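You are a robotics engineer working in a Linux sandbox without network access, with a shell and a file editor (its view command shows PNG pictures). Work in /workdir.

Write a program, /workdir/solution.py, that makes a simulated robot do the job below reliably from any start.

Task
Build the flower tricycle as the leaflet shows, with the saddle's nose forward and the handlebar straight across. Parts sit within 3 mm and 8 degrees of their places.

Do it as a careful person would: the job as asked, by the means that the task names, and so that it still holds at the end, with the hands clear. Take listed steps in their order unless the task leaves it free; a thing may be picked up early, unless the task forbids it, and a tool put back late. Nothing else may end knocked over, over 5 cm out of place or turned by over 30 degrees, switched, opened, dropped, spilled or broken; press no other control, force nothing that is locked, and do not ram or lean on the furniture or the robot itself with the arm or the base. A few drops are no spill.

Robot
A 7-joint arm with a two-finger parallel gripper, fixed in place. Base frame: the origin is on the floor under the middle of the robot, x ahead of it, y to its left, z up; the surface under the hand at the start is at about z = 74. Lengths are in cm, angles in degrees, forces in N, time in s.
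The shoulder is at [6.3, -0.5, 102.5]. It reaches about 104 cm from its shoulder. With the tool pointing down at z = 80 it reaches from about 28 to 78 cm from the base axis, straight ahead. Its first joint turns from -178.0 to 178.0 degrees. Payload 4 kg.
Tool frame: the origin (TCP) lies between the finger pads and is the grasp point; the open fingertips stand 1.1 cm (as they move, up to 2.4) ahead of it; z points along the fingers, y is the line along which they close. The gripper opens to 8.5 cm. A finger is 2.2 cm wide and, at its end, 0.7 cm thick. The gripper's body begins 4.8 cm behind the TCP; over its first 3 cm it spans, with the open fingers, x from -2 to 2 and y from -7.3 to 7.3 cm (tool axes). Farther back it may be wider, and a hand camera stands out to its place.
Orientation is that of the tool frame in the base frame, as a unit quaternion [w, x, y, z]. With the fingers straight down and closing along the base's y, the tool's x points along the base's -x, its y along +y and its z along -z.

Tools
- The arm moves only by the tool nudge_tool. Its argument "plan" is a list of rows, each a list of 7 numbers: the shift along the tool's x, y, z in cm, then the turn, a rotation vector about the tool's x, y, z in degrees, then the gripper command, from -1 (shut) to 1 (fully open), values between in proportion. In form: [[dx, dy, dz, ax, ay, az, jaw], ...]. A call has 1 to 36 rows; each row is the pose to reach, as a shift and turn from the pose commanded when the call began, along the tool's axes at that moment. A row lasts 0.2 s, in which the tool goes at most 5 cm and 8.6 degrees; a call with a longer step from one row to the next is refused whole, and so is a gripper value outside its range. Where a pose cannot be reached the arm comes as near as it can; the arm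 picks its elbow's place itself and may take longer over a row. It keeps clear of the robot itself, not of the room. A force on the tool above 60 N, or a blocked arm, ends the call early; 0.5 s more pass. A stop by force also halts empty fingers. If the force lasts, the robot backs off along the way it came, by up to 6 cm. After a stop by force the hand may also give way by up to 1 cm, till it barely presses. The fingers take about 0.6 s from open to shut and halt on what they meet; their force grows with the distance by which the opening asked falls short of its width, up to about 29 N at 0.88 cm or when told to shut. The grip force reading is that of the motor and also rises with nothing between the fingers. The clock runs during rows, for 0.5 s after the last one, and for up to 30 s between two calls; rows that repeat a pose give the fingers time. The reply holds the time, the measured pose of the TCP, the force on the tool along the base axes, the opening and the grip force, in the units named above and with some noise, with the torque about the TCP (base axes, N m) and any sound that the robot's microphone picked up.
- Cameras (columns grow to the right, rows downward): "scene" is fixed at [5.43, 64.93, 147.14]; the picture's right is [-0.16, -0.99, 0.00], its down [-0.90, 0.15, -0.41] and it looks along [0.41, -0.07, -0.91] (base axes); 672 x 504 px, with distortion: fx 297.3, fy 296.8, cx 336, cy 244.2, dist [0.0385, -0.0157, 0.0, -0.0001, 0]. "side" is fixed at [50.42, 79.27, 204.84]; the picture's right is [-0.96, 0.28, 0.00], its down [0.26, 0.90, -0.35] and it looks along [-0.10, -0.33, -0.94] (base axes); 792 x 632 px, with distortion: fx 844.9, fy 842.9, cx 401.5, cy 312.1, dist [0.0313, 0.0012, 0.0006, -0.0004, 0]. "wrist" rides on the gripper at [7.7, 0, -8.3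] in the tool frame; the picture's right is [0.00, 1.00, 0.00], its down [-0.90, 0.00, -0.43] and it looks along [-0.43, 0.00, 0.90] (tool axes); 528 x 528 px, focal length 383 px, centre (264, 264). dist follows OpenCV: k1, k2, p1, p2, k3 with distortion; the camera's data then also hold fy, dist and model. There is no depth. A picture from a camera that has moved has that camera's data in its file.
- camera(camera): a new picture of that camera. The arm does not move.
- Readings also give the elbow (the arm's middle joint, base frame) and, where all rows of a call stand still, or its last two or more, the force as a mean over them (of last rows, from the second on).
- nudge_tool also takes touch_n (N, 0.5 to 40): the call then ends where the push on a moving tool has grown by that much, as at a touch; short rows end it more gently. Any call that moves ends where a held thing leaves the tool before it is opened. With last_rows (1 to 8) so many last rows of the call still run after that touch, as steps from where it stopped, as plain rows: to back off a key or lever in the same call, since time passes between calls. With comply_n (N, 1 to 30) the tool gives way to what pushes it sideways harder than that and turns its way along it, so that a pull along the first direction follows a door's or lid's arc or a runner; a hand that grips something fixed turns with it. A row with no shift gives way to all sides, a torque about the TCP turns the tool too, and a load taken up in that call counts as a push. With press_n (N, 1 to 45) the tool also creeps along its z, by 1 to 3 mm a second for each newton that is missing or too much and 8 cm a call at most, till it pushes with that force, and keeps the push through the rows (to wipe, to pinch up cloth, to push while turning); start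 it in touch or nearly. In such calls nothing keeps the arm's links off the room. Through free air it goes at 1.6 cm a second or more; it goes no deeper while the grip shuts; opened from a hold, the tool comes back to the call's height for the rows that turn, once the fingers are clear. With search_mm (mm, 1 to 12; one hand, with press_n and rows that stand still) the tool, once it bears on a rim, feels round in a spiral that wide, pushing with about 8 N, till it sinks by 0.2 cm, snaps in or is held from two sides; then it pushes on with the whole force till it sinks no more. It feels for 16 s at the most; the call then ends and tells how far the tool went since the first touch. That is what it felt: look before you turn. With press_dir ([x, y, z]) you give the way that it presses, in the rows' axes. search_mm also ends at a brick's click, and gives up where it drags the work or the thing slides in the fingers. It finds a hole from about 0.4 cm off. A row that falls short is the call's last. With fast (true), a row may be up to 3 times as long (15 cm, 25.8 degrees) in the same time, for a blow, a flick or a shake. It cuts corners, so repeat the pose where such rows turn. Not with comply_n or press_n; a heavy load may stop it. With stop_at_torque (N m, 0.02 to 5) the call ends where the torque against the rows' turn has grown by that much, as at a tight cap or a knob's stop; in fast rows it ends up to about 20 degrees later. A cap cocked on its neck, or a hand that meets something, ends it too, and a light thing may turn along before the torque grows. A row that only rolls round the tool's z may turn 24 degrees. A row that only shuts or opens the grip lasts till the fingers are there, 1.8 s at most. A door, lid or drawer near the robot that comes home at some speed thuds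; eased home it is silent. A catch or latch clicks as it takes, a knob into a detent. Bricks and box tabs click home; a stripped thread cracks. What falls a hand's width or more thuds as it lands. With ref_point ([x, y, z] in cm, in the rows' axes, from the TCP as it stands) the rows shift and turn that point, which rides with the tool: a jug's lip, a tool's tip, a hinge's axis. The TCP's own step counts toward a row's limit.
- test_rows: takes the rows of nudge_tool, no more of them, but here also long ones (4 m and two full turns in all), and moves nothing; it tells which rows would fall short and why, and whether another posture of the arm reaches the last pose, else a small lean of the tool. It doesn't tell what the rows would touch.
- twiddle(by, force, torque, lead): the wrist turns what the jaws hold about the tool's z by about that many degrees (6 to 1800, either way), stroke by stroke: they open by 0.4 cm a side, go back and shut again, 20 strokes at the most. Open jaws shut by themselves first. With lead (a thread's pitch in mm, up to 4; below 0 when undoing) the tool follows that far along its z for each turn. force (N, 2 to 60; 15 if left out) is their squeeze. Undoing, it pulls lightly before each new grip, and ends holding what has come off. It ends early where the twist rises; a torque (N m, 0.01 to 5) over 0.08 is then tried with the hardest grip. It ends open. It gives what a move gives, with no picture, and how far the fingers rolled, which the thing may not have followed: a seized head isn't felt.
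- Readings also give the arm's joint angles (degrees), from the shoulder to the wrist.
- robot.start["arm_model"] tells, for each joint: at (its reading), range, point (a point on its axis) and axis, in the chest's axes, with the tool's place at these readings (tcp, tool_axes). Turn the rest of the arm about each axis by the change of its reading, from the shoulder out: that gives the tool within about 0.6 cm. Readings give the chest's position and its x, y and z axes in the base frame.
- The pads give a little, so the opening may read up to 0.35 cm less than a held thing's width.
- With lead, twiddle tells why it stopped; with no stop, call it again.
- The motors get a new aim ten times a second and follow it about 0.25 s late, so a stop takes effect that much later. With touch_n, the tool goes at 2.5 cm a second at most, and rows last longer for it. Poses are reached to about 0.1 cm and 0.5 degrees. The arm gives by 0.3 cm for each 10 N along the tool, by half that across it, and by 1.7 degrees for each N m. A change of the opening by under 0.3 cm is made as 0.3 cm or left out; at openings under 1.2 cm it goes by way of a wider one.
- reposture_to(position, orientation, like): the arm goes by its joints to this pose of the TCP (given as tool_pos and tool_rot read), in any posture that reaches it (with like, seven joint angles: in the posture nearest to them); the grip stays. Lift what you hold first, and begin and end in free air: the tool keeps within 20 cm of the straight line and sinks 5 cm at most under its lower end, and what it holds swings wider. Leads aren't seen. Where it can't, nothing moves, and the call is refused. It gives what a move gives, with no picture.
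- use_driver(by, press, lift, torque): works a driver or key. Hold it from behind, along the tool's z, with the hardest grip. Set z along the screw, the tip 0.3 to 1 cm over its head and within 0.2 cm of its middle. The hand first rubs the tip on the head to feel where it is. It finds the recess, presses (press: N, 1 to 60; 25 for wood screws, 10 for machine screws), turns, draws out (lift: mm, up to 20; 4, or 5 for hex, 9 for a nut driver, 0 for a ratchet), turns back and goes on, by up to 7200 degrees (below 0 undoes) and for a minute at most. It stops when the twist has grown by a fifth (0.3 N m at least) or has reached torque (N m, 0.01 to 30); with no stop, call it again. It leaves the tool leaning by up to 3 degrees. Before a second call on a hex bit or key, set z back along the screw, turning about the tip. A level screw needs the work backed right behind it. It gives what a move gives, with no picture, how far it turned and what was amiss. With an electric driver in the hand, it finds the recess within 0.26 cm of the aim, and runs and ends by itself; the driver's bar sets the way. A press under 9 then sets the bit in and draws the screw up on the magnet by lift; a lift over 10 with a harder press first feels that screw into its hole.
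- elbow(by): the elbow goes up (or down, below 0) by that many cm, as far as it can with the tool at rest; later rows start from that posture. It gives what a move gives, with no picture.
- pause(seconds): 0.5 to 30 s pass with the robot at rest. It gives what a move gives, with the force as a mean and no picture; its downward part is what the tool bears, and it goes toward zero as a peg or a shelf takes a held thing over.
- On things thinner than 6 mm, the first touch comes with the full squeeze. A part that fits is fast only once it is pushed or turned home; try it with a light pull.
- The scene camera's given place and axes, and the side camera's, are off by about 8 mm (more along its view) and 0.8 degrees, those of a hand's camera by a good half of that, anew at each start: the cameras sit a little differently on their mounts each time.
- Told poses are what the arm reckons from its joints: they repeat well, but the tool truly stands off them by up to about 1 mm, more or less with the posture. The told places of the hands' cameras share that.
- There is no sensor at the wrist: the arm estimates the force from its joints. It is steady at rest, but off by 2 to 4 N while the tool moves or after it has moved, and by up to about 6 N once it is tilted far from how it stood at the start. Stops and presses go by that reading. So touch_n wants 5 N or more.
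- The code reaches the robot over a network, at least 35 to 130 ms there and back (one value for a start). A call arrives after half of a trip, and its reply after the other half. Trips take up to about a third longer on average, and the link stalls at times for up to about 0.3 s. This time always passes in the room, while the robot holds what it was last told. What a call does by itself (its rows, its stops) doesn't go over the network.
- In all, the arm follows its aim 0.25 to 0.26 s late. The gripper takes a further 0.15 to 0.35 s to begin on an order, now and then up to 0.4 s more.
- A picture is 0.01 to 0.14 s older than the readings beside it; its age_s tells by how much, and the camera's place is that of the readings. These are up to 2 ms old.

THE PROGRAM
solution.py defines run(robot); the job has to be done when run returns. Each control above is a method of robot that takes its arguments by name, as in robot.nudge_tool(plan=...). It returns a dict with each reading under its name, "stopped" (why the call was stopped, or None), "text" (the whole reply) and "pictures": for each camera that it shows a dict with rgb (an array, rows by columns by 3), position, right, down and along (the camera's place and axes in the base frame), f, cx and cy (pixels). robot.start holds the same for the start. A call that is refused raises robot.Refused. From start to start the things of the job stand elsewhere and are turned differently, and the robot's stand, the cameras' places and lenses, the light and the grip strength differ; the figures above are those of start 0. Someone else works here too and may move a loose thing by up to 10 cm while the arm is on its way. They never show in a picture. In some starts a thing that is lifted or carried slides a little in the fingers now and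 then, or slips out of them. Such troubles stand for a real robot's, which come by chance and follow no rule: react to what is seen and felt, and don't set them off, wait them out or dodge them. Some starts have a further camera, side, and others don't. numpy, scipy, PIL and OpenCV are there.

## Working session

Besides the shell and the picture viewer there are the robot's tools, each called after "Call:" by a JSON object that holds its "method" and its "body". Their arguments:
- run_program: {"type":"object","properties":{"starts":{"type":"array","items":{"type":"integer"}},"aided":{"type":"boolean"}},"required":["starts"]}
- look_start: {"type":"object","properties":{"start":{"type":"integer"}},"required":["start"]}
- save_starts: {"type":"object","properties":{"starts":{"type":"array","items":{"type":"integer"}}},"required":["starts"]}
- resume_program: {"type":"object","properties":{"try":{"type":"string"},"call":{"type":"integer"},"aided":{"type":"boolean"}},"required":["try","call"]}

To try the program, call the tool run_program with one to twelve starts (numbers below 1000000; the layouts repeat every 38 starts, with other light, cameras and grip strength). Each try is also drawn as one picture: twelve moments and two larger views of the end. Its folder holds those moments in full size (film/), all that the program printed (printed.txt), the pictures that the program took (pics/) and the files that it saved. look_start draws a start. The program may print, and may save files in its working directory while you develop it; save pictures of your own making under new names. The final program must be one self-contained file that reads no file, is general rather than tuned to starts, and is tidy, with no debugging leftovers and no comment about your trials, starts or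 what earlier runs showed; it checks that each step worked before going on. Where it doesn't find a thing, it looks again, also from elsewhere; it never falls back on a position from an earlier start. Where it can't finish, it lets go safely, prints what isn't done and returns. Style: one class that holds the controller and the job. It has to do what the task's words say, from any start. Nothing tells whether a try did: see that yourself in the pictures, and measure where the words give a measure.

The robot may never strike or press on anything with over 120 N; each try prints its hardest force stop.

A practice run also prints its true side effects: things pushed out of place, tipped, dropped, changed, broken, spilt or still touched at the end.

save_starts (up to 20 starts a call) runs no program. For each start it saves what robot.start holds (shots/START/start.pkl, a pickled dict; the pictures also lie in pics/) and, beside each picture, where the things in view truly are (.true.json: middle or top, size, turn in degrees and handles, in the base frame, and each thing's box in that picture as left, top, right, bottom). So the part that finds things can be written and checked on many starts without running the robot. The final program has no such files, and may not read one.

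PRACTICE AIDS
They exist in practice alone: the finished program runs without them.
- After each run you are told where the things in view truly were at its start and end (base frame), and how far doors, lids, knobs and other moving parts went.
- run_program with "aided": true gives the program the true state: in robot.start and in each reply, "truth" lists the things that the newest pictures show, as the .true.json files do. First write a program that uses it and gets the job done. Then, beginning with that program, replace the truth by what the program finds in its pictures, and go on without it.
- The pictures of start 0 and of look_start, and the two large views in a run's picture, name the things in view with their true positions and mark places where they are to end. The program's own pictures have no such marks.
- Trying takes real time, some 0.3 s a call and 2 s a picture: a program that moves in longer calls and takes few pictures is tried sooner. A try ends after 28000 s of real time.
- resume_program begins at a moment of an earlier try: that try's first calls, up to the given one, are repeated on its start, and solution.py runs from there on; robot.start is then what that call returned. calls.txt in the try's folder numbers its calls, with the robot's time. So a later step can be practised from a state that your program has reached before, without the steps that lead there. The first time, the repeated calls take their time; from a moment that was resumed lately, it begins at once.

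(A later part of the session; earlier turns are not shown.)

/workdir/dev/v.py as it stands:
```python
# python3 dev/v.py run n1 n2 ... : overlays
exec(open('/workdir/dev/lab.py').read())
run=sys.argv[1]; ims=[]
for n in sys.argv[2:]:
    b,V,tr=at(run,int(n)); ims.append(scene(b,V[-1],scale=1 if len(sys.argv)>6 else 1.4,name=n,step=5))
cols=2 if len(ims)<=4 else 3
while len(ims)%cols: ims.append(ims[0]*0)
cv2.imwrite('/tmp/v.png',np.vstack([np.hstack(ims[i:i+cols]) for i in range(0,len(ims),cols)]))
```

Call:
{"method": "run_program", "body": {"starts": [246,256,257,258,259,260,261,262,263,264,265], "aided": true}}

```text
start 246: the program ran to its end; ended at 937 s after 448 calls; force stops 0; side effects: none; picture: runs/039_start246/film.png
truly, at the start (base frame, cm): tricycle frame middle [41.8, 9.9, 80.5], turned 35.0 degrees; coiled paper wheel middle [40.2, 42.0, 79.1], turned -120.0 degrees; coiled paper wheel middle [45.9, 38.7, 79.1], turned -120.0 degrees; coiled paper wheel middle [51.6, 35.8, 79.1], turned -120.0 degrees; red linchpin middle [40.4, -15.3, 74.8], turned 151.0 degrees; orange paper rose middle [63.2, -28.9, 76.2], turned -51.0 degrees; red linchpin middle [61.5, 2.3, 74.8], turned -163.0 degrees; orange paper rose middle [53.7, -33.7, 76.2], turned -99.0 degrees; black saddle middle [46.0, -26.6, 76.3], turned -65.0 degrees; gold handlebar middle [54.0, -27.3, 77.5], turned -90.0 degrees; blue-headed axle middle [31.3, -14.0, 76.1], turned -73.0 degrees; woven flower holder middle [33.0, -29.8, 75.7], turned 19.0 degrees; leaflet middle [75.8, 1.6, 87.3], turned -93.0 degrees; pin block middle [50.0, -20.5, 75.2], turned -90.0 degrees; axle rest middle [30.7, -14.2, 75.1], turned -73.0 degrees
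truly, at the end (base frame, cm): tricycle frame middle [41.5, 9.8, 80.5], turned 35.0 degrees; coiled paper wheel middle [48.5, 14.9, 79.9], turned -145.0 degrees; coiled paper wheel middle [31.1, 9.3, 80.1], turned -145.0 degrees; coiled paper wheel middle [37.4, 0.3, 80.1], turned -145.0 degrees; red linchpin middle [38.5, -1.5, 80.9], turned -159.0 degrees; orange paper rose middle [35.4, 3.3, 85.5], turned 5.0 degrees; red linchpin middle [30.0, 11.1, 80.9], turned 167.0 degrees; orange paper rose middle [33.2, 6.4, 85.5], turned -53.0 degrees; black saddle middle [39.9, 8.7, 84.7], turned 34.0 degrees; gold handlebar middle [43.8, 11.5, 88.1], turned -145.0 degrees; blue-headed axle middle [49.2, 14.0, 79.9], turned 35.0 degrees; woven flower holder middle [34.3, 4.8, 83.6], turned 35.0 degrees; axle rest middle [30.8, -14.2, 75.1], turned -73.0 degrees; wheel stand middle [45.9, 38.9, 75.0], turned -120.0 degrees; leaflet middle [75.8, 1.6, 87.3], turned -93.0 degrees; pin block middle [50.0, -20.5, 75.2], turned -90.0 degrees
349 saddle: the saddle did not go in
384 saddle: the saddle did not go in
394 saddle: the saddle lies otherwise than planned for
448 The tricycle is built.

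start 256: the program ran to its end; ended at 721 s after 404 calls; force stops 0; side effects: none; picture: runs/039_start256/film.png
truly, at the start (base frame, cm): tricycle frame middle [52.9, 37.7, 80.5], turned 45.0 degrees; coiled paper wheel middle [34.6, 50.6, 79.1], turned -73.0 degrees; coiled paper wheel middle [40.8, 52.6, 79.1], turned -73.0 degrees; coiled paper wheel middle [46.9, 54.8, 79.1], turned -73.0 degrees; red linchpin middle [58.0, 18.8, 74.8], turned 157.0 degrees; orange paper rose middle [65.6, 33.3, 75.2], turned -9.0 degrees; red linchpin middle [39.2, 24.9, 74.8], turned -41.0 degrees; orange paper rose middle [63.3, 7.2, 76.2], turned -168.0 degrees; black saddle middle [95.3, 14.0, 76.1], turned -172.0 degrees; gold handlebar middle [76.8, 17.8, 77.5], turned -47.0 degrees; blue-headed axle middle [48.2, 15.0, 76.1], turned -48.0 degrees; woven flower holder middle [79.1, 0.9, 75.7], turned 33.0 degrees; axle rest middle [47.8, 14.7, 75.1], turned -48.0 degrees; pin block middle [69.2, 20.0, 75.2], turned -47.0 degrees; wheel stand middle [40.8, 52.7, 75.0], turned -73.0 degrees
truly, at the end (base frame, cm): tricycle frame middle [52.9, 37.7, 80.5], turned 45.0 degrees; coiled paper wheel middle [42.8, 35.3, 80.1], turned -135.0 degrees; coiled paper wheel middle [50.5, 27.6, 80.1], turned -135.0 degrees; coiled paper wheel middle [58.9, 43.9, 79.9], turned -135.0 degrees; red linchpin middle [41.3, 36.9, 80.9], turned -1.0 degrees; orange paper rose middle [48.1, 30.0, 85.5], turned -29.0 degrees; red linchpin middle [52.2, 26.1, 80.9], turned -120.0 degrees; orange paper rose middle [45.3, 32.7, 85.5], turned 153.0 degrees; black saddle middle [51.6, 36.3, 84.7], turned 44.0 degrees; gold handlebar middle [54.8, 39.7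, 88.1], turned 45.0 degrees; blue-headed axle middle [59.7, 43.1, 79.9], turned 45.0 degrees; woven flower holder middle [46.7, 31.4, 83.6], turned 45.0 degrees; wheel stand middle [40.8, 52.7, 75.0], turned -73.0 degrees; leaflet middle [63.8, 63.1, 87.3], turned -45.0 degrees; axle rest middle [47.8, 14.7, 75.1], turned -48.0 degrees; pin block middle [69.2, 20.0, 75.2], turned -47.0 degrees
404 The tricycle is built.

start 257: the program ran to its end; ended at 893 s after 458 calls; force stops 0; side effects: none; picture: runs/039_start257/film.png
truly, at the start (base frame, cm): tricycle frame middle [49.5, 32.1, 80.5], turned 148.0 degrees; coiled paper wheel middle [20.4, 48.1, 79.1], turned -51.0 degrees; coiled paper wheel middle [25.4, 52.2, 79.1], turned -51.0 degrees; coiled paper wheel middle [30.2, 56.6, 79.1], turned -51.0 degrees; red linchpin middle [78.2, 30.3, 74.8], turned -128.0 degrees; orange paper rose middle [71.3, -0.4, 76.2], turned 140.0 degrees; red linchpin middle [41.6, 14.2, 74.8], turned 44.0 degrees; orange paper rose middle [63.1, 23.6, 76.2], turned -13.0 degrees; black saddle middle [57.4, 0.8, 75.2], turned 123.0 degrees; gold handlebar middle [85.6, 14.0, 77.5], turned -41.0 degrees; blue-headed axle middle [55.1, 9.3, 76.1], turned -34.0 degrees; woven flower holder middle [66.7, 7.1, 75.7], turned 38.0 degrees; wheel stand middle [25.3, 52.3, 75.0], turned -51.0 degrees; leaflet middle [57.5, 57.9, 87.3], turned -46.0 degrees
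truly, at the end (base frame, cm): tricycle frame middle [49.5, 32.1, 80.5], turned 148.0 degrees; coiled paper wheel middle [54.1, 22.8, 80.1], turned -32.0 degrees; coiled paper wheel middle [42.1, 36.7, 79.9], turned -32.0 degrees; coiled paper wheel middle [59.9, 32.0, 80.1], turned 148.0 degrees; red linchpin middle [61.1, 33.8, 80.9], turned 49.0 degrees; orange paper rose middle [56.0, 25.7, 85.5], turned 162.0 degrees; red linchpin middle [53.0, 20.9, 80.9], turned 29.0 degrees; orange paper rose middle [58.0, 29.0, 85.5], turned -134.0 degrees; black saddle middle [51.1, 31.1, 84.7], turned 148.0 degrees; gold handlebar middle [47.1, 33.6, 88.1], turned -32.0 degrees; blue-headed axle middle [42.7, 37.6, 79.9], turned 148.0 degrees; woven flower holder middle [56.9, 27.4, 83.6], turned -32.0 degrees; leaflet middle [57.5, 57.9, 87.3], turned -46.0 degrees; axle rest middle [54.8, 8.8, 75.1], turned -34.0 degrees; pin block middle [77.9, 15.4, 75.2], turned -41.0 degrees; wheel stand middle [25.3, 52.3, 75.0], turned -51.0 degrees
458 The tricycle is built.

start 258: the program ran to its end; ended at 847 s after 441 calls; force stops 0; side effects: none; picture: runs/039_start258/film.png
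truly, at the start (base frame, cm): tricycle frame middle [35.1, 44.7, 80.5], turned -136.0 degrees; coiled paper wheel middle [16.1, 61.9, 79.1], turned -76.0 degrees; coiled paper wheel middle [22.4, 63.4, 79.1], turned -76.0 degrees; coiled paper wheel middle [28.7, 65.3, 79.1], turned -76.0 degrees; red linchpin middle [69.7, 35.5, 74.8], turned -43.0 degrees; orange paper rose middle [54.9, 14.3, 75.2], turned 109.0 degrees; red linchpin middle [30.1, 22.5, 74.8], turned -78.0 degrees; orange paper rose middle [39.8, 9.2, 76.2], turned 109.0 degrees; black saddle middle [67.2, 45.4, 75.2], turned 94.0 degrees; gold handlebar middle [65.0, 22.7, 77.5], turned -52.0 degrees; blue-headed axle middle [43.3, 18.9, 76.1], turned -32.0 degrees; woven flower holder middle [55.0, 5.5, 75.7], turned -141.0 degrees; axle rest middle [43.0, 18.5, 75.1], turned -32.0 degrees; pin block middle [57.6, 25.5, 75.2], turned -52.0 degrees; wheel stand middle [22.4, 63.6, 75.0], turned -76.0 degrees
truly, at the end (base frame, cm): tricycle frame middle [35.3, 44.6, 80.5], turned -134.0 degrees; coiled paper wheel middle [29.3, 38.3, 79.9], turned -134.0 degrees; coiled paper wheel middle [37.6, 54.7, 80.1], turned -134.0 degrees; coiled paper wheel middle [45.4, 47.0, 80.1], turned -135.0 degrees; red linchpin middle [46.8, 45.5, 80.9], turned -119.0 degrees; orange paper rose middle [40.1, 52.3, 85.5], turned -134.0 degrees; red linchpin middle [36.1, 56.2, 80.9], turned -120.0 degrees; orange paper rose middle [42.8, 49.6, 85.5], turned 91.0 degrees; black saddle middle [36.7, 45.9, 84.7], turned -134.0 degrees; gold handlebar middle [33.4, 42.5, 88.1], turned 46.0 degrees; blue-headed axle middle [28.5, 39.1, 79.9], turned -134.0 degrees; woven flower holder middle [41.4, 50.9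, 83.6], turned -134.0 degrees; wheel stand middle [22.4, 63.6, 75.0], turned -76.0 degrees; leaflet middle [56.2, 70.3, 87.3], turned -46.0 degrees; axle rest middle [43.0, 18.5, 75.1], turned -32.0 degrees; pin block middle [57.7, 25.6, 75.2], turned -51.0 degrees
441 The tricycle is built.

start 259: the program ran to its end; ended at 758 s after 391 calls; force stops 0; side effects: none; picture: runs/039_start259/film.png
truly, at the start (base frame, cm): tricycle frame middle [44.9, 49.5, 80.5], turned -44.0 degrees; coiled paper wheel middle [13.8, 56.4, 79.1], turned -63.0 degrees; coiled paper wheel middle [19.6, 59.4, 79.1], turned -63.0 degrees; coiled paper wheel middle [25.2, 62.6, 79.1], turned -63.0 degrees; red linchpin middle [38.7, 26.8, 74.8], turned -157.0 degrees; orange paper rose middle [76.7, 36.8, 76.2], turned 116.0 degrees; red linchpin middle [46.5, 30.8, 74.8], turned 116.0 degrees; orange paper rose middle [75.6, 7.1, 76.2], turned 112.0 degrees; black saddle middle [55.2, 34.4, 75.2], turned 178.0 degrees; gold handlebar middle [78.4, 25.0, 77.5], turned -45.0 degrees; blue-headed axle middle [56.0, 19.9, 76.1], turned -68.0 degrees; woven flower holder middle [62.6, 11.9, 75.7], turned 120.0 degrees; axle rest middle [55.5, 19.7, 75.1], turned -68.0 degrees; wheel stand middle [19.5, 59.5, 75.0], turned -63.0 degrees
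truly, at the end (base frame, cm): tricycle frame middle [41.1, 47.5, 80.5], turned -42.0 degrees; coiled paper wheel middle [47.6, 41.7, 79.9], turned -42.0 degrees; coiled paper wheel middle [30.9, 49.3, 80.1], turned -42.0 degrees; coiled paper wheel middle [38.2, 57.4, 80.1], turned -42.0 degrees; red linchpin middle [39.7, 58.9, 80.9], turned 169.0 degrees; orange paper rose middle [33.2, 51.9, 85.5], turned 127.0 degrees; red linchpin middle [29.4, 47.8, 80.9], turned -148.0 degrees; orange paper rose middle [35.8, 54.7, 85.5], turned 175.0 degrees; black saddle middle [39.6, 48.7, 84.7], turned -43.0 degrees; gold handlebar middle [43.1, 45.6, 88.1], turned -42.0 degrees; blue-headed axle middle [46.9, 40.9, 79.9], turned -42.0 degrees; woven flower holder middle [34.5, 53.3, 83.6], turned 138.0 degrees; wheel stand middle [19.5, 59.5, 75.0], turned -63.0 degrees; leaflet middle [72.9, 62.2, 87.3], turned -42.0 degrees
391 The tricycle is built.

start 260: the program ran to its end; ended at 787 s after 424 calls; force stops 0; side effects: none; picture: runs/039_start260/film.png
truly, at the start (base frame, cm): tricycle frame middle [37.9, 31.3, 80.5], turned -46.0 degrees; coiled paper wheel middle [7.2, 39.7, 79.1], turned -34.0 degrees; coiled paper wheel middle [10.9, 45.1, 79.1], turned -34.0 degrees; coiled paper wheel middle [14.3, 50.6, 79.1], turned -34.0 degrees; red linchpin middle [55.4, -4.5, 74.8], turned -59.0 degrees; orange paper rose middle [23.2, 26.5, 76.2], turned -125.0 degrees; red linchpin middle [60.7, 3.0, 74.8], turned 19.0 degrees; orange paper rose middle [53.2, 35.7, 76.2], turned 81.0 degrees; black saddle middle [59.1, -1.8, 75.2], turned 110.0 degrees; gold handlebar middle [68.1, 15.4, 77.5], turned -45.0 degrees; blue-headed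 axle middle [44.4, 11.9, 76.1], turned -47.0 degrees; woven flower holder middle [33.1, 15.4, 75.7], turned -35.0 degrees; axle rest middle [44.0, 11.5, 75.1], turned -47.0 degrees; pin block middle [60.5, 17.3, 75.2], turned -45.0 degrees
truly, at the end (base frame, cm): tricycle frame middle [38.0, 31.3, 80.5], turned -46.0 degrees; coiled paper wheel middle [44.0, 25.0, 79.9], turned -46.0 degrees; coiled paper wheel middle [28.0, 33.9, 80.1], turned -46.0 degrees; coiled paper wheel middle [35.9, 41.4, 80.1], turned -46.0 degrees; red linchpin middle [37.5, 42.9, 80.9], turned -134.0 degrees; orange paper rose middle [30.6, 36.3, 85.5], turned 45.0 degrees; red linchpin middle [26.3, 32.5, 80.9], turned -120.0 degrees; orange paper rose middle [33.3, 39.0, 85.5], turned 82.0 degrees; black saddle middle [36.6, 32.7, 84.7], turned -46.0 degrees; gold handlebar middle [39.9, 29.3, 88.1], turned -46.0 degrees; blue-headed axle middle [43.3, 24.3, 79.9], turned -46.0 degrees; woven flower holder middle [32.0, 37.7, 83.6], turned -46.0 degrees; wheel stand middle [10.8, 45.2, 75.0], turned -34.0 degrees; leaflet middle [50.2, 66.1, 87.3], turned -35.0 degrees; axle rest middle [44.0, 11.5, 75.1], turned -47.0 degrees; pin block middle [60.5, 17.3, 75.2], turned -45.0 degrees
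424 The tricycle is built.

start 261: the program ran to its end; ended at 982 s after 498 calls; force stops 0; side effects: none; picture: runs/039_start261/film.png
truly, at the start (base frame, cm): tricycle frame middle [23.9, 34.3, 80.5], turned -34.0 degrees; coiled paper wheel middle [0.8, 48.9, 79.1], turned -37.0 degrees; coiled paper wheel middle [4.7, 54.0, 79.1], turned -37.0 degrees; coiled paper wheel middle [8.3, 59.4, 79.1], turned -37.0 degrees; red linchpin middle [46.7, 33.0, 74.8], turned -56.0 degrees; orange paper rose middle [64.3, 9.2, 76.2], turned 156.0 degrees; red linchpin middle [44.3, 41.9, 74.8], turned -84.0 degrees; orange paper rose middle [66.8, 37.2, 76.2], turned -73.0 degrees; black saddle middle [42.4, 14.5, 76.1], turned -134.0 degrees; gold handlebar middle [61.0, 21.9, 77.5], turned -41.0 degrees; blue-headed axle middle [37.6, 19.8, 76.1], turned -49.0 degrees; woven flower holder middle [50.8, 5.9, 75.7], turned -79.0 degrees; wheel stand middle [4.6, 54.1, 75.0], turned -37.0 degrees
truly, at the end (base frame, cm): tricycle frame middle [24.0, 34.3, 80.5], turned -34.0 degrees; coiled paper wheel middle [31.2, 29.6, 79.9], turned -34.0 degrees; coiled paper wheel middle [13.6, 34.7, 80.1], turned -34.0 degrees; coiled paper wheel middle [19.7, 43.7, 80.1], turned -34.0 degrees; red linchpin middle [12.4, 33.0, 80.9], turned -168.0 degrees; orange paper rose middle [15.5, 37.6, 85.5], turned -34.0 degrees; red linchpin middle [20.9, 45.4, 80.9], turned -123.0 degrees; orange paper rose middle [17.7, 40.8, 85.5], turned 122.0 degrees; black saddle middle [22.3, 35.4, 84.7], turned -34.0 degrees; gold handlebar middle [26.3, 32.7, 88.1], turned -34.0 degrees; blue-headed axle middle [30.6, 28.6, 79.9], turned -34.0 degrees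; woven flower holder middle [16.6, 39.2, 83.6], turned 146.0 degrees; wheel stand middle [4.6, 54.2, 75.0], turned -37.0 degrees; axle rest middle [37.2, 19.4, 75.1], turned -49.0 degrees; leaflet middle [44.9, 68.2, 87.3], turned -33.0 degrees
367 right rose: the rose left the fingers
498 The tricycle is built.

start 262: the program ran to its end; ended at 847 s after 439 calls; force stops 0; side effects: none; picture: runs/039_start262/film.png
truly, at the start (base frame, cm): tricycle frame middle [41.7, 40.1, 80.5], turned -50.0 degrees; coiled paper wheel middle [19.8, 50.8, 79.1], turned -26.0 degrees; coiled paper wheel middle [22.7, 56.6, 79.1], turned -26.0 degrees; coiled paper wheel middle [25.2, 62.6, 79.1], turned -26.0 degrees; red linchpin middle [62.3, 46.7, 74.8], turned 93.0 degrees; orange paper rose middle [53.7, 25.4, 76.2], turned 102.0 degrees; red linchpin middle [47.6, 12.2, 74.8], turned 106.0 degrees; orange paper rose middle [54.5, 52.9, 76.2], turned 26.0 degrees; black saddle middle [77.5, 5.7, 75.2], turned 156.0 degrees; gold handlebar middle [77.4, 28.5, 77.5], turned -46.0 degrees; blue-headed axle middle [61.5, 16.3, 76.1], turned -47.0 degrees; woven flower holder middle [56.8, 4.5, 75.7], turned -51.0 degrees; wheel stand middle [22.5, 56.7, 75.0], turned -26.0 degrees
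truly, at the end (base frame, cm): tricycle frame middle [41.7, 40.1, 80.5], turned -51.0 degrees; coiled paper wheel middle [40.4, 50.4, 80.1], turned -51.0 degrees; coiled paper wheel middle [31.9, 43.5, 80.1], turned -51.0 degrees; coiled paper wheel middle [47.4, 33.5, 79.9], turned -51.0 degrees; red linchpin middle [30.2, 42.2, 80.9], turned -128.0 degrees; orange paper rose middle [34.6, 45.7, 85.5], turned 105.0 degrees; red linchpin middle [42.0, 51.7, 80.9], turned -96.0 degrees; orange paper rose middle [37.6, 48.2, 85.5], turned 22.0 degrees; black saddle middle [40.5, 41.6, 84.7], turned -50.0 degrees; gold handlebar middle [43.5, 38.0, 88.1], turned -51.0 degrees; blue-headed axle middle [46.5, 32.8, 79.9], turned -51.0 degrees; woven flower holder middle [36.1, 47.0, 83.6], turned -50.0 degrees; wheel stand middle [22.5, 56.7, 75.0], turned -26.0 degrees; leaflet middle [64.7, 67.3, 87.3], turned -39.0 degrees
280 left rose: the rose lies otherwise than planned for
439 The tricycle is built.

start 263: the program ran to its end; ended at 735 s after 425 calls; force stops 0; side effects: none; picture: runs/039_start263/film.png
truly, at the start (base frame, cm): tricycle frame middle [29.7, 41.8, 80.5], turned 42.0 degrees; coiled paper wheel middle [12.2, 61.3, 79.1], turned -65.0 degrees; coiled paper wheel middle [18.1, 64.1, 79.1], turned -65.0 degrees; coiled paper wheel middle [23.9, 67.1, 79.1], turned -65.0 degrees; red linchpin middle [54.6, 45.3, 74.8], turned -118.0 degrees; orange paper rose middle [75.8, 12.9, 76.2], turned -172.0 degrees; red linchpin middle [55.8, 8.0, 74.8], turned 98.0 degrees; orange paper rose middle [43.2, 36.7, 76.2], turned -138.0 degrees; black saddle middle [61.7, 39.5, 75.2], turned 154.0 degrees; gold handlebar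 middle [67.7, 24.1, 77.5], turned -43.0 degrees; blue-headed axle middle [42.6, 15.6, 76.1], turned -42.0 degrees; woven flower holder middle [50.2, 4.3, 75.7], turned -135.0 degrees; axle rest middle [42.3, 15.2, 75.1], turned -42.0 degrees; pin block middle [60.0, 25.8, 75.2], turned -43.0 degrees; leaflet middle [52.0, 66.3, 87.3], turned -44.0 degrees; wheel stand middle [18.1, 64.2, 75.0], turned -65.0 degrees
truly, at the end (base frame, cm): tricycle frame middle [29.7, 41.8, 80.5], turned 42.0 degrees; coiled paper wheel middle [19.5, 39.9, 80.1], turned 43.0 degrees; coiled paper wheel middle [26.9, 31.8, 80.1], turned -138.0 degrees; coiled paper wheel middle [36.1, 47.7, 79.9], turned -137.0 degrees; red linchpin middle [28.4, 30.3, 80.9], turned -109.0 degrees; orange paper rose middle [24.5, 34.5, 85.5], turned -99.0 degrees; red linchpin middle [18.1, 41.5, 80.9], turned -93.0 degrees; orange paper rose middle [21.8, 37.3, 85.5], turned -74.0 degrees; black saddle middle [28.3, 40.5, 84.7], turned 43.0 degrees; gold handlebar middle [31.8, 43.7, 88.1], turned -138.0 degrees; blue-headed axle middle [36.8, 46.9, 79.9], turned 43.0 degrees; woven flower holder middle [23.2, 35.9, 83.6], turned 43.0 degrees; wheel stand middle [18.1, 64.2, 75.0], turned -65.0 degrees; leaflet middle [52.0, 66.3, 87.3], turned -44.0 degrees; axle rest middle [42.3, 15.2, 75.1], turned -42.0 degrees
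370 saddle: the saddle did not go in
425 The tricycle is built.

start 264: the program ran to its end; ended at 933 s after 452 calls; force stops 0; side effects: none; picture: runs/039_start264/film.png
truly, at the start (base frame, cm): tricycle frame middle [40.8, 37.2, 80.5], turned 136.0 degrees; coiled paper wheel middle [22.6, 54.7, 79.1], turned -58.0 degrees; coiled paper wheel middle [28.1, 58.2, 79.1], turned -58.0 degrees; coiled paper wheel middle [33.5, 61.8, 79.1], turned -58.0 degrees; red linchpin middle [33.8, 15.7, 74.8], turned 39.0 degrees; orange paper rose middle [61.5, 5.1, 76.2], turned -51.0 degrees; red linchpin middle [74.6, 21.9, 74.8], turned 64.0 degrees; orange paper rose middle [87.2, 29.6, 76.2], turned 67.0 degrees; black saddle middle [62.7, 31.4, 75.2], turned -141.0 degrees; gold handlebar middle [76.1, 14.1, 77.5], turned -47.0 degrees; blue-headed axle middle [51.0, 10.8, 76.1], turned -77.0 degrees; woven flower holder middle [59.2, -3.6, 75.7], turned -150.0 degrees; axle rest middle [50.5, 10.7, 75.1], turned -77.0 degrees; pin block middle [68.6, 16.3, 75.2], turned -47.0 degrees
truly, at the end (base frame, cm): tricycle frame middle [40.8, 37.2, 80.5], turned 136.0 degrees; coiled paper wheel middle [34.5, 43.2, 79.9], turned -44.0 degrees; coiled paper wheel middle [43.2, 27.1, 80.1], turned -44.0 degrees; coiled paper wheel middle [50.9, 34.9, 80.1], turned -44.0 degrees; red linchpin middle [41.8, 25.5, 80.9], turned 45.0 degrees; orange paper rose middle [45.7, 29.7, 85.5], turned 137.0 degrees; red linchpin middle [52.3, 36.5, 80.9], turned 29.0 degrees; orange paper rose middle [48.5, 32.4, 85.5], turned 148.0 degrees; black saddle middle [42.1, 35.8, 84.7], turned 136.0 degrees; gold handlebar middle [38.8, 39.1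, 88.1], turned -45.0 degrees; blue-headed axle middle [35.2, 44.0, 79.9], turned 136.0 degrees; woven flower holder middle [47.1, 31.1, 83.6], turned 136.0 degrees; wheel stand middle [28.0, 58.3, 75.0], turned -58.0 degrees; leaflet middle [60.4, 64.3, 87.3], turned -50.0 degrees; axle rest middle [50.5, 10.7, 75.1], turned -77.0 degrees; pin block middle [68.6, 16.3, 75.2], turned -47.0 degrees
144 right linchpin: the hand did not get where it was sent (None)
155 right linchpin: the hand did not get where it was sent (None)
181 right linchpin: the pin lies otherwise than planned for
452 The tricycle is built.

start 265: the program ran to its end; ended at 789 s after 420 calls; force stops 0; side effects: none; picture: runs/039_start265/film.png
truly, at the start (base frame, cm): tricycle frame middle [39.0, 34.8, 80.5], turned -29.0 degrees; coiled paper wheel middle [25.1, 55.1, 79.1], turned -36.0 degrees; coiled paper wheel middle [29.0, 60.3, 79.1], turned -36.0 degrees; coiled paper wheel middle [32.6, 65.7, 79.1], turned -36.0 degrees; red linchpin middle [67.0, 34.5, 74.8], turned 47.0 degrees; orange paper rose middle [68.4, 4.7, 76.2], turned 150.0 degrees; red linchpin middle [54.2, 48.9, 74.8], turned -156.0 degrees; orange paper rose middle [65.9, 10.6, 76.2], turned -119.0 degrees; black saddle middle [58.2, 44.3, 75.2], turned 40.0 degrees; gold handlebar middle [75.7, 18.5, 77.5], turned -44.0 degrees; blue-headed axle middle [55.1, 13.6, 76.1], turned -30.0 degrees; woven flower holder middle [84.3, 5.7, 75.7], turned -36.0 degrees; axle rest middle [54.8, 13.1, 75.1], turned -30.0 degrees; pin block middle [68.0, 20.4, 75.2], turned -44.0 degrees
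truly, at the end (base frame, cm): tricycle frame middle [39.0, 34.8, 80.5], turned -29.0 degrees; coiled paper wheel middle [34.0, 43.8, 80.1], turned -29.0 degrees; coiled paper wheel middle [28.7, 34.3, 80.1], turned 151.0 degrees; coiled paper wheel middle [46.7, 30.7, 79.9], turned 151.0 degrees; red linchpin middle [27.7, 32.3, 80.9], turned -164.0 degrees; orange paper rose middle [32.2, 40.7, 85.5], turned 171.0 degrees; red linchpin middle [35.1, 45.7, 80.9], turned -91.0 degrees; orange paper rose middle [30.3, 37.3, 85.5], turned 82.0 degrees; black saddle middle [37.3, 35.7, 84.7], turned -29.0 degrees; gold handlebar middle [41.5, 33.4, 88.1], turned -29.0 degrees; blue-headed axle middle [46.2, 29.7, 79.9], turned -29.0 degrees; woven flower holder middle [31.3, 39.0, 83.6], turned 151.0 degrees; wheel stand middle [28.8, 60.4, 75.0], turned -36.0 degrees; axle rest middle [54.8, 13.1, 75.1], turned -30.0 degrees
420 The tricycle is built.
```

```bash
cd /workdir; sh dev/L 039_start246 322 400 170 | grep -v " rep \|glance\|LOW\|ELBOW\| elb " | cut -c1-150
```

```text
322 nud 3 [55.05,-29.29,96.14] F[1.1,0.9,0.4] w 8.52 0.1 
327 EXAMINED saddle [46.01,-26.51,76.48] err [0.06,-0.0,0.03] tilt 0/0 settled True cpu 34
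327 PLAN saddle to saddle cost 3.0 w 3.1 0 0 cpu 1
327 PLAN saddle to saddle cost 3.0 w 3.1 0 0 cpu 1
329 locate saddle 1 moved [0.02,0.21,-0.01,0.02,-0.01,-0.76] err [0.08,0.21,0.03] tilt 0/0
330 nud 6 [45.49,-25.25,84.34] F[1.0,2.0,-0.5] w 4.17 0.0 
331 locate saddle 2 moved [-0.06,-0.03,0.01,-0.04,0.07,-0.43] err [0.02,0.18,0.04] tilt 0/0
332 nud 11 {'touch_n': 9} [45.53,-25.28,79.36] F[0.1,1.0,-0.2] w 4.17 0.1 
334 nud 3 [45.53,-25.28,79.39] F[0.2,1.1,-0.1] w 3.13 33.3 
335 nud 5 [45.55,-25.3,82.36] F[-0.1,1.2,-0.3] w 3.13 33.2 
337 nud 11 [43.62,-15.02,84.89] F[0.3,0.1,-0.3] w 3.13 33.1 
338 nud 12 [41.58,-3.42,88.95] F[0.3,1.5,-0.3] w 3.13 33.2 
340 nud 13 [39.35,8.15,95.0] F[0.8,1.2,0.0] w 3.13 33.0 
341 locate frame 1 moved [-0.05,0.06,0.01,-0.16,-0.04,0.17] err [0.02,0.12,0.06] tilt 0/0
341 grip saddle [0.02,-0.0,0.0,0.08,-0.55,1.16] err [-0.17,-0.04,0.08] tilt 1/1
342 nud 2 [39.29,8.18,95.15] F[0.9,0.6,-1.5] w 3.13 32.8 
343 locate frame 2 moved [0.02,-0.01,0.0,0.02,-0.03,-0.06] err [0.05,0.11,0.06] tilt 0/0
343 grip saddle [0.0,-0.0,0.0,0.04,-0.04,0.07] err [-0.21,-0.08,-0.0] tilt 0/0
344 nud 4 [39.28,8.2,90.09] F[0.5,1.0,0.4] w 3.13 33.4 
345 locate frame 3 moved [0.0,0.0,0.0,-0.06,0.07,0.01] err [0.05,0.12,0.06] tilt 0/0
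345 grip saddle [-0.01,-0.0,-0.01,0.18,-0.48,-0.01] err [-0.2,-0.03,0.06] tilt 1/0
346 nud 2 [39.23,8.21,90.07] F[-0.3,0.7,1.5] w 3.13 32.9 
347 nud 10 {'touch_n': 8} [39.29,8.19,89.76] F[1.2,0.4,1.6] w 3.13 33.4 stopped in row 4: TOUCH
348 locate frame 1 moved [0.01,-0.02,-0.0,-0.0,-0.0,0.03] err [0.06,0.09,0.06] tilt 0/0
348 grip saddle [0.02,-0.03,0.27,-0.7,-1.59,0.18] err [-0.19,-0.04,-0.22] tilt 2/2
349 nud 3 [39.32,8.16,90.73] F[1.3,1.9,-1.0] w 3.13 32.7 
349 PRINT saddle: the saddle did not go in
349 PLAN saddle to saddle cost 0.0 w 3.1 3 2 cpu 0
351 nud 10 [39.29,8.01,95.3] F[1.6,1.7,-1.1] w 3.13 32.6 
352 locate frame 1 moved [-0.0,-0.0,-0.0,0.0,-0.07,-0.03] err [0.06,0.09,0.06] tilt 0/0
352 grip saddle [-0.0,0.0,0.0,-0.02,-0.09,-0.06] err [-0.13,-0.08,-0.25] tilt 1/3
353 nud 2 [39.29,8.0,95.28] F[1.8,2.0,-0.9] w 3.13 33.2 
354 locate frame 2 moved [-0.01,0.0,0.0,-0.03,0.04,-0.02] err [0.05,0.1,0.06] tilt 0/0
354 grip saddle [-0.01,0.01,-0.01,-0.76,-0.39,-0.08] err [-0.14,-0.07,-0.23] tilt 1/3
355 nud 4 [39.26,8.01,90.32] F[0.6,1.1,0.7] w 3.13 33.4 
356 locate frame 3 moved [0.01,0.0,0.01,-0.04,0.05,0.01] err [0.06,0.1,0.07] tilt 0/0
356 grip saddle [0.0,-0.0,0.0,0.01,0.04,0.02] err [-0.16,0.01,-0.2] tilt 0/4
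357 nud 2 [39.27,8.01,90.34] F[0.7,1.2,0.7] w 3.13 33.4 
358 nud 10 {'touch_n': 8} [39.2,8.01,89.66] F[1.0,0.9,1.3] w 3.13 33.5 stopped in row 5: TOUCH
359 nud 4 [39.17,8.02,90.32] F[0.8,1.0,-1.6] w 3.13 33.1 
360 nud 10 {'touch_n': 7} [39.11,8.01,89.62] F[1.3,2.5,2.0] w 3.13 33.1 stopped in row 4: TOUCH
361 nud 4 [39.45,7.89,90.3] F[0.4,1.0,-0.3] w 3.13 32.3 
362 nud 10 {'touch_n': 7} [39.46,7.89,89.69] F[0.6,1.2,1.7] w 3.13 32.4 stopped in row 4: TOUCH
363 nud 4 [39.19,8.24,90.32] F[1.5,0.4,-0.7] w 3.13 32.9 
364 nud 10 {'touch_n': 7} [39.16,8.21,89.64] F[0.2,-0.1,1.1] w 3.13 32.9 stopped in row 4: TOUCH
365 nud 4 [39.16,7.75,90.38] F[2.1,1.9,-1.6] w 3.13 33.3 
366 nud 10 {'touch_n': 7} [39.11,7.77,89.57] F[0.3,1.1,0.8] w 3.13 32.9 stopped in row 4: TOUCH
367 nud 5 [39.59,8.12,90.36] F[0.3,0.5,-1.3] w 3.13 33.0 
368 nud 10 {'touch_n': 7} [39.81,8.2,87.81] F[3.6,1.0,1.1] w 3.13 33.2 
369 nud 8 [40.06,8.29,90.31] F[-0.8,0.6,-0.8] w 3.13 32.9 
370 nud 10 {'touch_n': 7} [40.06,8.22,87.69] F[0.6,0.9,0.5] w 3.13 33.1 
371 nud 11 [38.48,8.0,90.35] F[2.1,0.9,0.0] w 3.13 33.2 
372 nud 10 {'touch_n': 7} [38.43,8.01,89.6] F[0.7,1.3,0.4] w 3.13 33.2 stopped in row 5: TOUCH
373 nud 5 [39.1,7.53,90.33] F[-0.1,1.5,-2.0] w 3.13 32.9 
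374 nud 10 {'touch_n': 7} [38.95,7.6,89.59] F[1.2,0.5,0.8] w 3.13 32.7 stopped in row 4: TOUCH
375 nud 5 [39.09,8.18,90.26] F[0.2,1.0,-0.1] w 3.13 32.9 
376 nud 10 {'touch_n': 7} [39.01,8.22,89.58] F[0.4,0.9,1.8] w 3.13 33.3 stopped in row 4: TOUCH
377 nud 5 [38.47,7.67,90.31] F[0.9,1.2,1.1] w 3.13 32.6 
378 nud 10 {'touch_n': 7} [38.47,7.6,88.66] F[1.8,1.6,-0.6] w 3.13 32.4 stopped in row 8: TOUCH
379 nud 7 [37.92,7.45,90.41] F[2.7,1.5,-1.2] w 3.13 32.9 
380 nud 10 {'touch_n': 7} [37.9,7.42,89.59] F[-0.1,0.4,0.6] w 3.13 32.3 stopped in row 5: TOUCH
381 nud 5 [38.45,7.67,90.35] F[-0.5,0.8,-1.4] w 3.13 32.7 
382 nud 10 {'touch_n': 7} [38.44,7.63,88.71] F[2.1,1.0,-0.6] w 3.13 32.6 stopped in row 8: TOUCH
383 locate frame 1 moved [-0.36,-0.08,-0.0,0.08,-0.03,0.04] err [-0.0,0.12,0.06] tilt 0/0
383 grip saddle [-0.02,0.02,-0.02,1.36,1.61,1.27] err [-0.31,-0.1,-0.28] tilt 2/8
384 nud 4 [38.43,7.71,90.83] F[0.5,0.4,-1.7] w 3.13 32.2 
384 PRINT saddle: the saddle did not go in
384 PLAN NONE
385 nud 3 [38.44,7.63,98.3] F[1.1,0.1,-0.3] w 3.13 32.6 
387 nud 36 {'touch_n': 7} [51.92,-1.79,80.28] F[-0.1,1.9,0.3] w 3.13 33.4 
388 nud 3 {'touch_n': 7} [51.96,-1.8,79.31] F[1.6,0.9,1.1] w 3.13 32.6 
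389 nud 3 [51.96,-1.8,79.31] F[1.6,0.9,1.4] w 4.0 0.1 
390 nud 6 [52.01,-1.82,84.36] F[0.9,0.7,-2.2] w 4.0 0.0 
390 PLAN saddle to saddle cost 1.6 w 3.1 0 1 cpu 1
391 nud 4 [51.97,-1.81,95.53] F[0.6,0.5,-1.3] w 4.0 0.0 
393 nud 3 [51.63,-5.73,95.49] F[1.3,0.6,-0.3] w 8.52 0.0 
394 locate saddle 1 moved [-1.11,0.07,-0.7,-4.92,-58.86,-0.55] err [-0.03,0.13,0.04] tilt 58/56
394 PRINT saddle: the saddle lies otherwise than planned for
396 EXAMINED saddle [51.91,-1.83,75.33] err [-0.01,0.05,0.04] tilt 58/56 settled True cpu 1
396 PLAN saddle to saddle cost 5.9 w 3.1 15 -43 cpu 0
398 locate saddle 1 moved [-0.01,0.07,-0.0,0.0,-0.08,0.29] err [-0.02,0.12,0.04] tilt 58/56
399 nud 7 [48.76,-1.55,81.64] F[1.0,0.3,0.9] w 4.2 0.0 
400 locate saddle 2 moved [0.0,-0.02,0.01,-0.01,0.27,0.06] err [-0.02,0.1,0.05] tilt 58/56
```

```bash
cd /workdir; sh dev/L 039_start263 352 385 170 | grep -v " rep \|glance\|LOW\|ELBOW\| elb " | cut -c1-150; echo; sh dev/L 039_start264 134 160 170 | cut -c1-150
```

```text
352 nud 3 [27.61,44.35,95.5] F[-1.2,-0.1,-1.2] w 8.51 0.0 
353 MOUNTED head tube 1 True [-0.0,0.03,-0.03,1.33] err [0.08,-0.02,-0.05] tilt 2/0
354 nud 4 [31.21,42.79,94.47] F[-0.6,0.0,-1.1] w 4.19 0.0 
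355 MOUNTED head tube 2 True [0.01,0.01,-0.09,1.67] err [0.1,-0.02,-0.11] tilt 2/0
356 nud 12 {'touch_n': 9} [31.38,42.7,89.43] F[-0.7,-0.6,-0.2] w 4.19 0.1 
358 nud 3 [31.38,42.7,89.45] F[-0.7,-0.5,-0.2] w 3.17 32.7 
359 nud 5 [31.35,42.69,92.42] F[-0.2,0.3,-1.7] w 3.17 33.1 
361 nud 9 [27.47,39.72,94.66] F[-1.1,1.0,0.6] w 3.17 33.7 
362 locate frame 1 moved [0.01,0.15,0.01,0.17,0.0,-0.05] err [0.1,0.02,0.03] tilt 0/0
362 grip saddle [0.02,-0.03,0.02,-0.72,-0.5,-2.4] err [0.03,-0.03,-0.06] tilt 1/2
363 nud 2 [27.46,39.79,94.66] F[-0.8,0.6,-0.8] w 3.17 32.9 
364 locate frame 2 moved [0.01,-0.01,-0.01,-0.01,-0.0,0.01] err [0.11,0.01,0.03] tilt 0/0
364 grip saddle [0.01,-0.01,0.01,0.5,0.47,0.03] err [-0.03,-0.05,-0.1] tilt 1/3
365 nud 4 [27.47,39.84,89.63] F[0.8,1.4,-0.2] w 3.17 33.7 
366 locate frame 3 moved [-0.01,0.01,-0.0,-0.04,0.06,0.02] err [0.1,0.01,0.03] tilt 0/0
366 grip saddle [-0.02,-0.0,-0.02,0.2,-0.96,-0.17] err [-0.06,-0.0,-0.1] tilt 1/2
367 nud 2 [27.49,39.87,89.63] F[0.0,1.8,0.0] w 3.17 33.3 
368 nud 10 {'touch_n': 8} [27.44,39.79,89.18] F[-0.5,0.1,0.6] w 3.17 33.5 stopped in row 4: TOUCH
369 locate frame 1 moved [0.02,-0.01,0.0,-0.02,0.02,0.0] err [0.13,0.01,0.03] tilt 0/0
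369 grip saddle [0.01,0.01,0.0,-0.46,0.58,0.08] err [0.06,-0.04,-0.13] tilt 1/3
370 nud 3 [27.49,39.92,90.11] F[-0.6,-0.1,-0.9] w 3.17 33.1 
370 PRINT saddle: the saddle did not go in
370 PLAN saddle to saddle cost 0.0 w 3.1 1 1 cpu 0
372 nud 9 [27.54,39.93,94.7] F[0.7,0.2,-0.7] w 3.17 33.2 
373 locate frame 1 moved [-0.0,0.01,0.0,0.07,-0.07,-0.05] err [0.12,0.02,0.03] tilt 0/0
373 grip saddle [0.01,-0.01,0.01,0.37,0.5,0.13] err [0.05,-0.02,-0.13] tilt 1/2
374 nud 2 [27.54,39.92,94.68] F[-0.6,0.3,-1.4] w 3.17 33.3 
375 locate frame 2 moved [-0.0,-0.0,0.0,-0.01,-0.0,-0.01] err [0.12,0.02,0.04] tilt 0/0
375 grip saddle [-0.0,-0.0,0.0,0.06,-0.01,-0.06] err [0.03,-0.05,-0.17] tilt 0/2
376 nud 4 [27.52,39.82,89.59] F[-1.3,0.8,-0.5] w 3.17 33.5 
377 locate frame 3 moved [-0.01,-0.0,0.0,0.03,-0.03,0.01] err [0.12,0.02,0.04] tilt 0/0
377 grip saddle [-0.02,0.0,-0.03,0.13,-1.02,-0.19] err [-0.01,-0.06,-0.1] tilt 1/2
378 nud 2 [27.53,39.85,89.66] F[-1.0,1.9,-1.7] w 3.17 33.6 
379 nud 10 {'touch_n': 8} [27.51,39.79,89.16] F[-2.0,0.5,-0.1] w 3.17 32.9 stopped in row 4: TOUCH
380 nud 4 [27.37,39.89,89.67] F[-0.9,-0.5,-1.7] w 3.17 33.3 
381 nud 10 {'touch_n': 7} [27.36,39.85,89.15] F[-1.0,-0.5,-0.6] w 3.17 32.4 stopped in row 4: TOUCH
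382 nud 4 [27.73,39.71,89.73] F[-1.5,0.9,0.6] w 3.17 33.0 
383 nud 10 {'touch_n': 7} [27.68,39.69,89.17] F[-2.1,0.7,-0.6] w 3.14 32.9 stopped in row 5: TOUCH
384 nud 4 [27.43,40.13,89.7] F[-1.4,1.5,-1.2] w 3.14 33.0 
385 nud 10 {'touch_n': 7} [27.39,40.09,89.18] F[0.0,0.5,0.0] w 3.14 32.8 stopped in row 4: TOUCH

134 nud 5 [71.7,25.94,95.58] F[-0.5,0.2,-1.0] w 0.0 34.3 
135 rep 0 [67.01,22.36,95.7] F[-1.0,0.6,0.0] w 0.0 34.7 [ 22 40 2 66 2 59 -86]
136 nud 3 [67.01,22.36,95.72] F[-0.9,0.7,0.2] w 8.47 0.1 
138 rep 0 [67.69,24.24,95.74] F[-0.4,-0.3,1.1] w 8.47 0.1 [21 41 0 66 1 57 -2]
140 rep 0 [65.94,25.37,95.69] F[-1.2,0.9,0.0] w 8.47 0.1 [21 40 -1 66 -1 59 82]
141 EXAMINED pin [73.29,23.56,74.76] err [-0.78,0.51,-0.04] tilt 90/90 settled True cpu 4
141 PLAN right linchpin to table cost 18.3 w 3.99 0 15 cpu 6
142 rep 0 [68.99,25.6,95.35] F[0.0,1.3,0.1] w 8.47 0.0 [22 60 1 24 -1 96 36]
143 locate pin 1 moved [2.23,-1.28,0.0,0.01,0.02,0.94] err [-0.15,0.13,-0.04] tilt 90/90
144 nud 7 [75.1,22.87,83.26] F[-0.6,0.4,0.5] w 5.09 0.2 out of reach, approached as far as the arm can: row 6 (row 6: joint 4 at its end (1 is at the 
144 PRINT right linchpin: the hand did not get where it was sent (None)
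145 nud 4 [70.69,21.39,95.29] F[-0.5,-0.2,-0.6] w 5.09 0.0 
146 rep 0 [70.5,19.0,95.92] F[-0.1,0.2,0.9] w 5.09 0.1 [ 18 41 1 65 2 56 -88]
147 nud 3 [70.49,19.02,95.91] F[-0.1,0.0,1.2] w 8.47 0.0 
149 rep 0 [71.14,20.79,95.58] F[-0.6,0.8,1.3] w 8.47 0.1 [17 41 -1 66 2 52 -3]
151 rep 0 [69.66,21.9,95.94] F[-0.8,0.2,0.2] w 8.47 0.0 [17 41 -2 65 -1 56 84]
152 EXAMINED pin [77.96,20.81,74.76] err [-0.8,0.57,-0.04] tilt 90/90 settled True cpu 4
152 PLAN right linchpin to table cost 19.1 w 3.99 8 8 cpu 5
153 rep 0 [73.42,22.34,95.48] F[-0.6,1.1,0.4] w 8.47 0.1 [16 61 2 24 -7 90 44]
154 locate pin 1 moved [2.06,-1.2,-0.0,-0.0,-0.01,-0.3] err [-0.14,0.17,-0.04] tilt 90/90
155 nud 7 [78.8,19.59,84.39] F[-1.2,-0.3,1.7] w 5.09 0.1 out of reach, approached as far as the arm can: row 6 (row 6: joint 4 at its end (1 is at the
155 PRINT right linchpin: the hand did not get where it was sent (None)
156 nud 4 [74.55,18.66,95.62] F[-0.7,0.6,-0.1] w 5.09 0.0 
157 rep 0 [73.64,16.46,96.26] F[-0.2,0.1,1.5] w 5.09 0.1 [ 16 42 1 64 3 53 -89]
158 nud 3 [73.64,16.46,96.26] F[-0.1,0.1,1.8] w 8.47 0.0 
159 EXAMINED pin [81.72,18.5,74.76] err [-0.15,0.05,-0.04] tilt 90/90 settled True cpu 0
159 PLAN right linchpin to table cost 20.9 w 1.9 15 15 cpu 4
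160 rep 0 [81.15,13.26,95.54] F[-0.8,0.3,0.7] w 8.47 0.1 [10 62 0 22 0 81 0]
```

```bash
cd /workdir; grep -n "press_n" dev/*.py | grep -v wrap_r | cut -c1-160; sh dev/L 039_start264 108 134 170 | cut -c1-150;  sh dev/L 039_start264 160 200 170 | grep -v " rep \|glance\|LOW\|ELBOW\| elb " | cut -c1-150; grep -c SHOVE runs/03[6-9]*/log.txt | grep -v ":0"
```

```text
dev/job.py:68:            stopped = self.note(self.robot.nudge_tool(plan=rows, **options), None if 'press_n' in options else self.aim @ steps[-1])
108 nud 16 [40.99,24.93,93.01] F[-0.4,1.5,0.2] w 1.61 36.3 
109 locate frame 1 moved [0.1,0.1,0.02,0.1,0.02,0.18] err [-0.11,0.05,-0.03] tilt 0/0
109 grip pin [0.02,-0.02,0.0,1.16,-0.03,0.24] err [0.05,0.06,0.03] tilt 1/1
110 nud 3 [41.06,25.06,90.8] F[-1.7,0.3,0.4] w 1.61 36.3 
111 locate frame 2 moved [0.01,-0.01,0.0,-0.07,0.07,0.01] err [-0.1,0.04,-0.03] tilt 0/0
111 grip pin [0.0,0.0,-0.01,0.02,0.02,0.04] err [-0.01,0.12,0.03] tilt 0/0
112 nud 4 [41.07,25.11,85.82] F[0.2,0.5,1.0] w 1.61 36.2 
113 locate frame 3 moved [0.01,-0.0,0.0,-0.02,-0.01,0.04] err [-0.08,0.04,-0.03] tilt 0/0
113 grip pin [0.0,0.0,-0.0,-0.02,0.03,0.05] err [0.02,0.06,0.05] tilt 0/0
114 nud 2 [41.17,25.09,85.77] F[-0.7,0.8,0.1] w 1.61 36.3 
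115 nud 9 {'touch_n': 8} [41.17,25.08,83.82] F[0.0,0.8,1.1] w 1.61 36.1 stopped in row 9: TOUCH
116 locate frame 1 moved [0.01,-0.01,0.01,0.07,-0.05,-0.03] err [-0.08,0.03,-0.02] tilt 0/0
116 grip pin [-0.02,0.02,0.01,-1.07,-0.2,-0.34] err [-0.01,0.01,0.08] tilt 1/0
117 nud 3 [41.18,25.08,83.83] F[0.0,0.9,0.8] w 2.45 0.0 
118 nud 6 [40.59,24.64,88.83] F[0.0,0.7,-1.2] w 2.45 0.0 
119 locate frame 1 moved [-0.01,-0.01,0.0,-0.06,0.09,0.01] err [-0.08,0.02,-0.02] tilt 0/0
119 MOUNTED left linchpin 1 True [-0.09,-0.01,-0.03,4.67] err [0.01,0.06,-0.01] tilt 5/6
119 PLAN NONE
120 nud 2 [40.57,24.6,95.55] F[-0.2,0.7,-0.2] w 2.45 0.0 
121 rep 0 [69.61,18.93,95.81] F[-2.2,0.1,0.1] w 2.45 0.0 [ 18 41 2 66 2 57 -87]
122 nud 3 [69.61,18.94,95.81] F[-2.2,0.1,0.0] w 8.52 0.1 
124 rep 0 [70.27,20.69,95.61] F[-0.6,1.1,1.8] w 8.52 0.1 [17 41 -2 67 2 53 -3]
126 rep 0 [68.76,21.81,95.88] F[-0.5,-0.5,0.6] w 8.52 0.0 [18 41 0 65 -2 57 84]
127 EXAMINED pin [74.22,22.09,74.75] err [-0.14,0.07,-0.05] tilt 90/90 settled True cpu 1
127 PLAN NONE
127 SHOVE pin
128 rep 0 [72.73,19.19,95.69] F[-0.7,1.1,-0.3] w 8.52 0.1 [ 23 55 1 38 14 82 111]
129 nud 3 [72.77,19.22,95.58] F[-0.1,1.5,-0.3] w 0.0 35.0 
130 nud 6 [75.25,22.43,81.19] F[-0.4,0.8,0.5] w 0.0 34.1 
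131 nud 12 {'touch_n': 9} [77.03,20.62,76.83] F[-0.7,0.3,1.2] w 0.0 34.8 
132 nud 14 {'touch_n': 9} [73.52,24.14,76.91] F[-0.4,0.1,0.0] w 0.0 34.3 
133 nud 3 [71.67,25.96,81.23] F[-0.1,-0.7,1.0] w 0.0 34.5 
134 nud 5 [71.7,25.94,95.58] F[-0.5,0.2,-1.0] w 0.0 34.3 
161 locate pin 1 moved [1.22,-0.7,-0.0,0.01,0.01,3.41] err [-0.12,0.15,-0.04] tilt 90/90
162 nud 8 [82.97,16.68,81.72] F[0.8,-0.6,1.1] w 2.95 0.2 
163 locate pin 2 moved [0.36,-0.2,0.0,0.0,0.01,-0.85] err [-0.16,0.14,-0.04] tilt 90/90
164 nud 2 [83.73,16.33,81.76] F[-0.3,0.8,0.4] w 2.95 0.1 
165 nud 12 {'touch_n': 9} [85.09,16.6,76.97] F[-0.7,0.6,0.4] w 2.95 0.1 
167 nud 3 [85.08,16.59,76.96] F[-0.9,0.7,0.0] w 1.8 30.5 
168 nud 5 [85.09,16.58,79.91] F[-1.7,0.8,-0.4] w 1.8 30.9 
168 HIGH
169 nud 5 [80.57,15.55,95.99] F[-0.8,-0.3,1.8] w 1.8 31.0 
171 grip pin [0.11,0.03,-0.53,0.4,-0.86,-0.84] err [0.21,0.27,0.5] tilt 91/87
172 nud 9 [53.01,20.05,77.06] F[-0.7,0.0,1.7] w 1.8 30.9 
173 nud 5 {'touch_n': 7} [53.05,20.09,76.93] F[-1.5,0.1,2.0] w 1.8 30.9 stopped in row 5: TOUCH
174 nud 3 [53.05,20.09,76.93] F[-1.2,0.4,1.1] w 2.16 0.0 
175 pau 0 {'seconds': 4} [53.05,20.09,76.93] F[-1.0,0.7,1.0] w 2.16 0.1 
176 nud 3 [53.05,20.09,76.93] F[-1.1,0.4,1.1] w 2.76 0.1 
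177 nud 6 [51.74,19.98,81.74] F[-0.2,-0.2,-0.2] w 2.76 0.1 
177 PLAN right linchpin to head tube cost 6.0 w 1.58 -23 67 cpu 1
178 nud 4 [51.66,20.04,95.61] F[-1.4,0.3,0.0] w 2.76 0.0 
180 nud 3 [52.67,15.32,95.6] F[1.5,1.1,-0.8] w 8.52 0.1 
181 locate pin 1 moved [-0.19,-0.17,-0.49,-0.01,-0.02,11.81] err [-0.04,0.07,-0.04] tilt 90/90
181 PRINT right linchpin: the pin lies otherwise than planned for
183 EXAMINED pin [51.63,20.78,74.76] err [-0.13,0.05,-0.04] tilt 90/90 settled True cpu 0
183 PLAN right linchpin to head tube cost 7.0 w 1.58 -7 82 cpu 1
185 locate pin 1 moved [0.05,0.04,-0.0,0.0,0.0,0.95] err [-0.08,0.09,-0.04] tilt 90/90
186 nud 7 [54.05,19.57,81.66] F[-0.5,-0.3,1.3] w 2.64 0.0 
187 locate pin 2 moved [0.02,-0.02,-0.01,0.01,0.01,0.32] err [-0.06,0.08,-0.05] tilt 90/90
188 nud 11 {'touch_n': 9} [53.54,19.84,76.7] F[1.4,0.0,1.1] w 2.64 0.0 
190 nud 3 [53.55,19.83,76.71] F[1.4,0.1,1.1] w 1.56 40.2 
191 nud 5 [53.6,19.85,79.75] F[0.0,1.2,-0.3] w 1.56 40.8 
193 nud 14 [48.38,26.28,90.91] F[1.2,-1.0,0.2] w 1.56 40.6 
194 nud 9 [42.33,33.71,90.68] F[0.2,-1.4,1.3] w 1.56 40.4 
196 nud 11 [37.03,40.13,96.4] F[-0.4,-0.9,1.8] w 1.56 40.6 
197 locate frame 1 moved [-0.13,-0.06,-0.02,0.13,-0.19,-0.15] err [-0.21,-0.04,-0.04] tilt 0/0
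197 grip pin [0.01,0.01,-0.0,-0.03,-0.47,-0.66] err [-0.11,-0.06,-0.14] tilt 1/0
198 nud 2 [36.9,40.06,96.47] F[-0.8,-0.5,1.9] w 1.56 40.6 
199 locate frame 2 moved [0.01,0.0,0.0,0.0,-0.04,-0.06] err [-0.2,-0.04,-0.04] tilt 0/0
199 grip pin [-0.0,-0.0,-0.0,0.04,-0.04,0.06] err [-0.02,-0.0,-0.14] tilt 0/0
200 nud 4 [36.89,40.09,91.44] F[-1.4,-0.4,3.3] w 1.56 40.8 
runs/036_start1003/log.txt:2
runs/036_start1024/log.txt:1
runs/037_start251/log.txt:3
runs/039_start264/log.txt:1
```

```bash
cd /workdir; export OMP_NUM_THREADS=1 OPENBLAS_NUM_THREADS=1; python3 dev/v.py 039_start264 125 129 141 159
```

```text
(no output)
```

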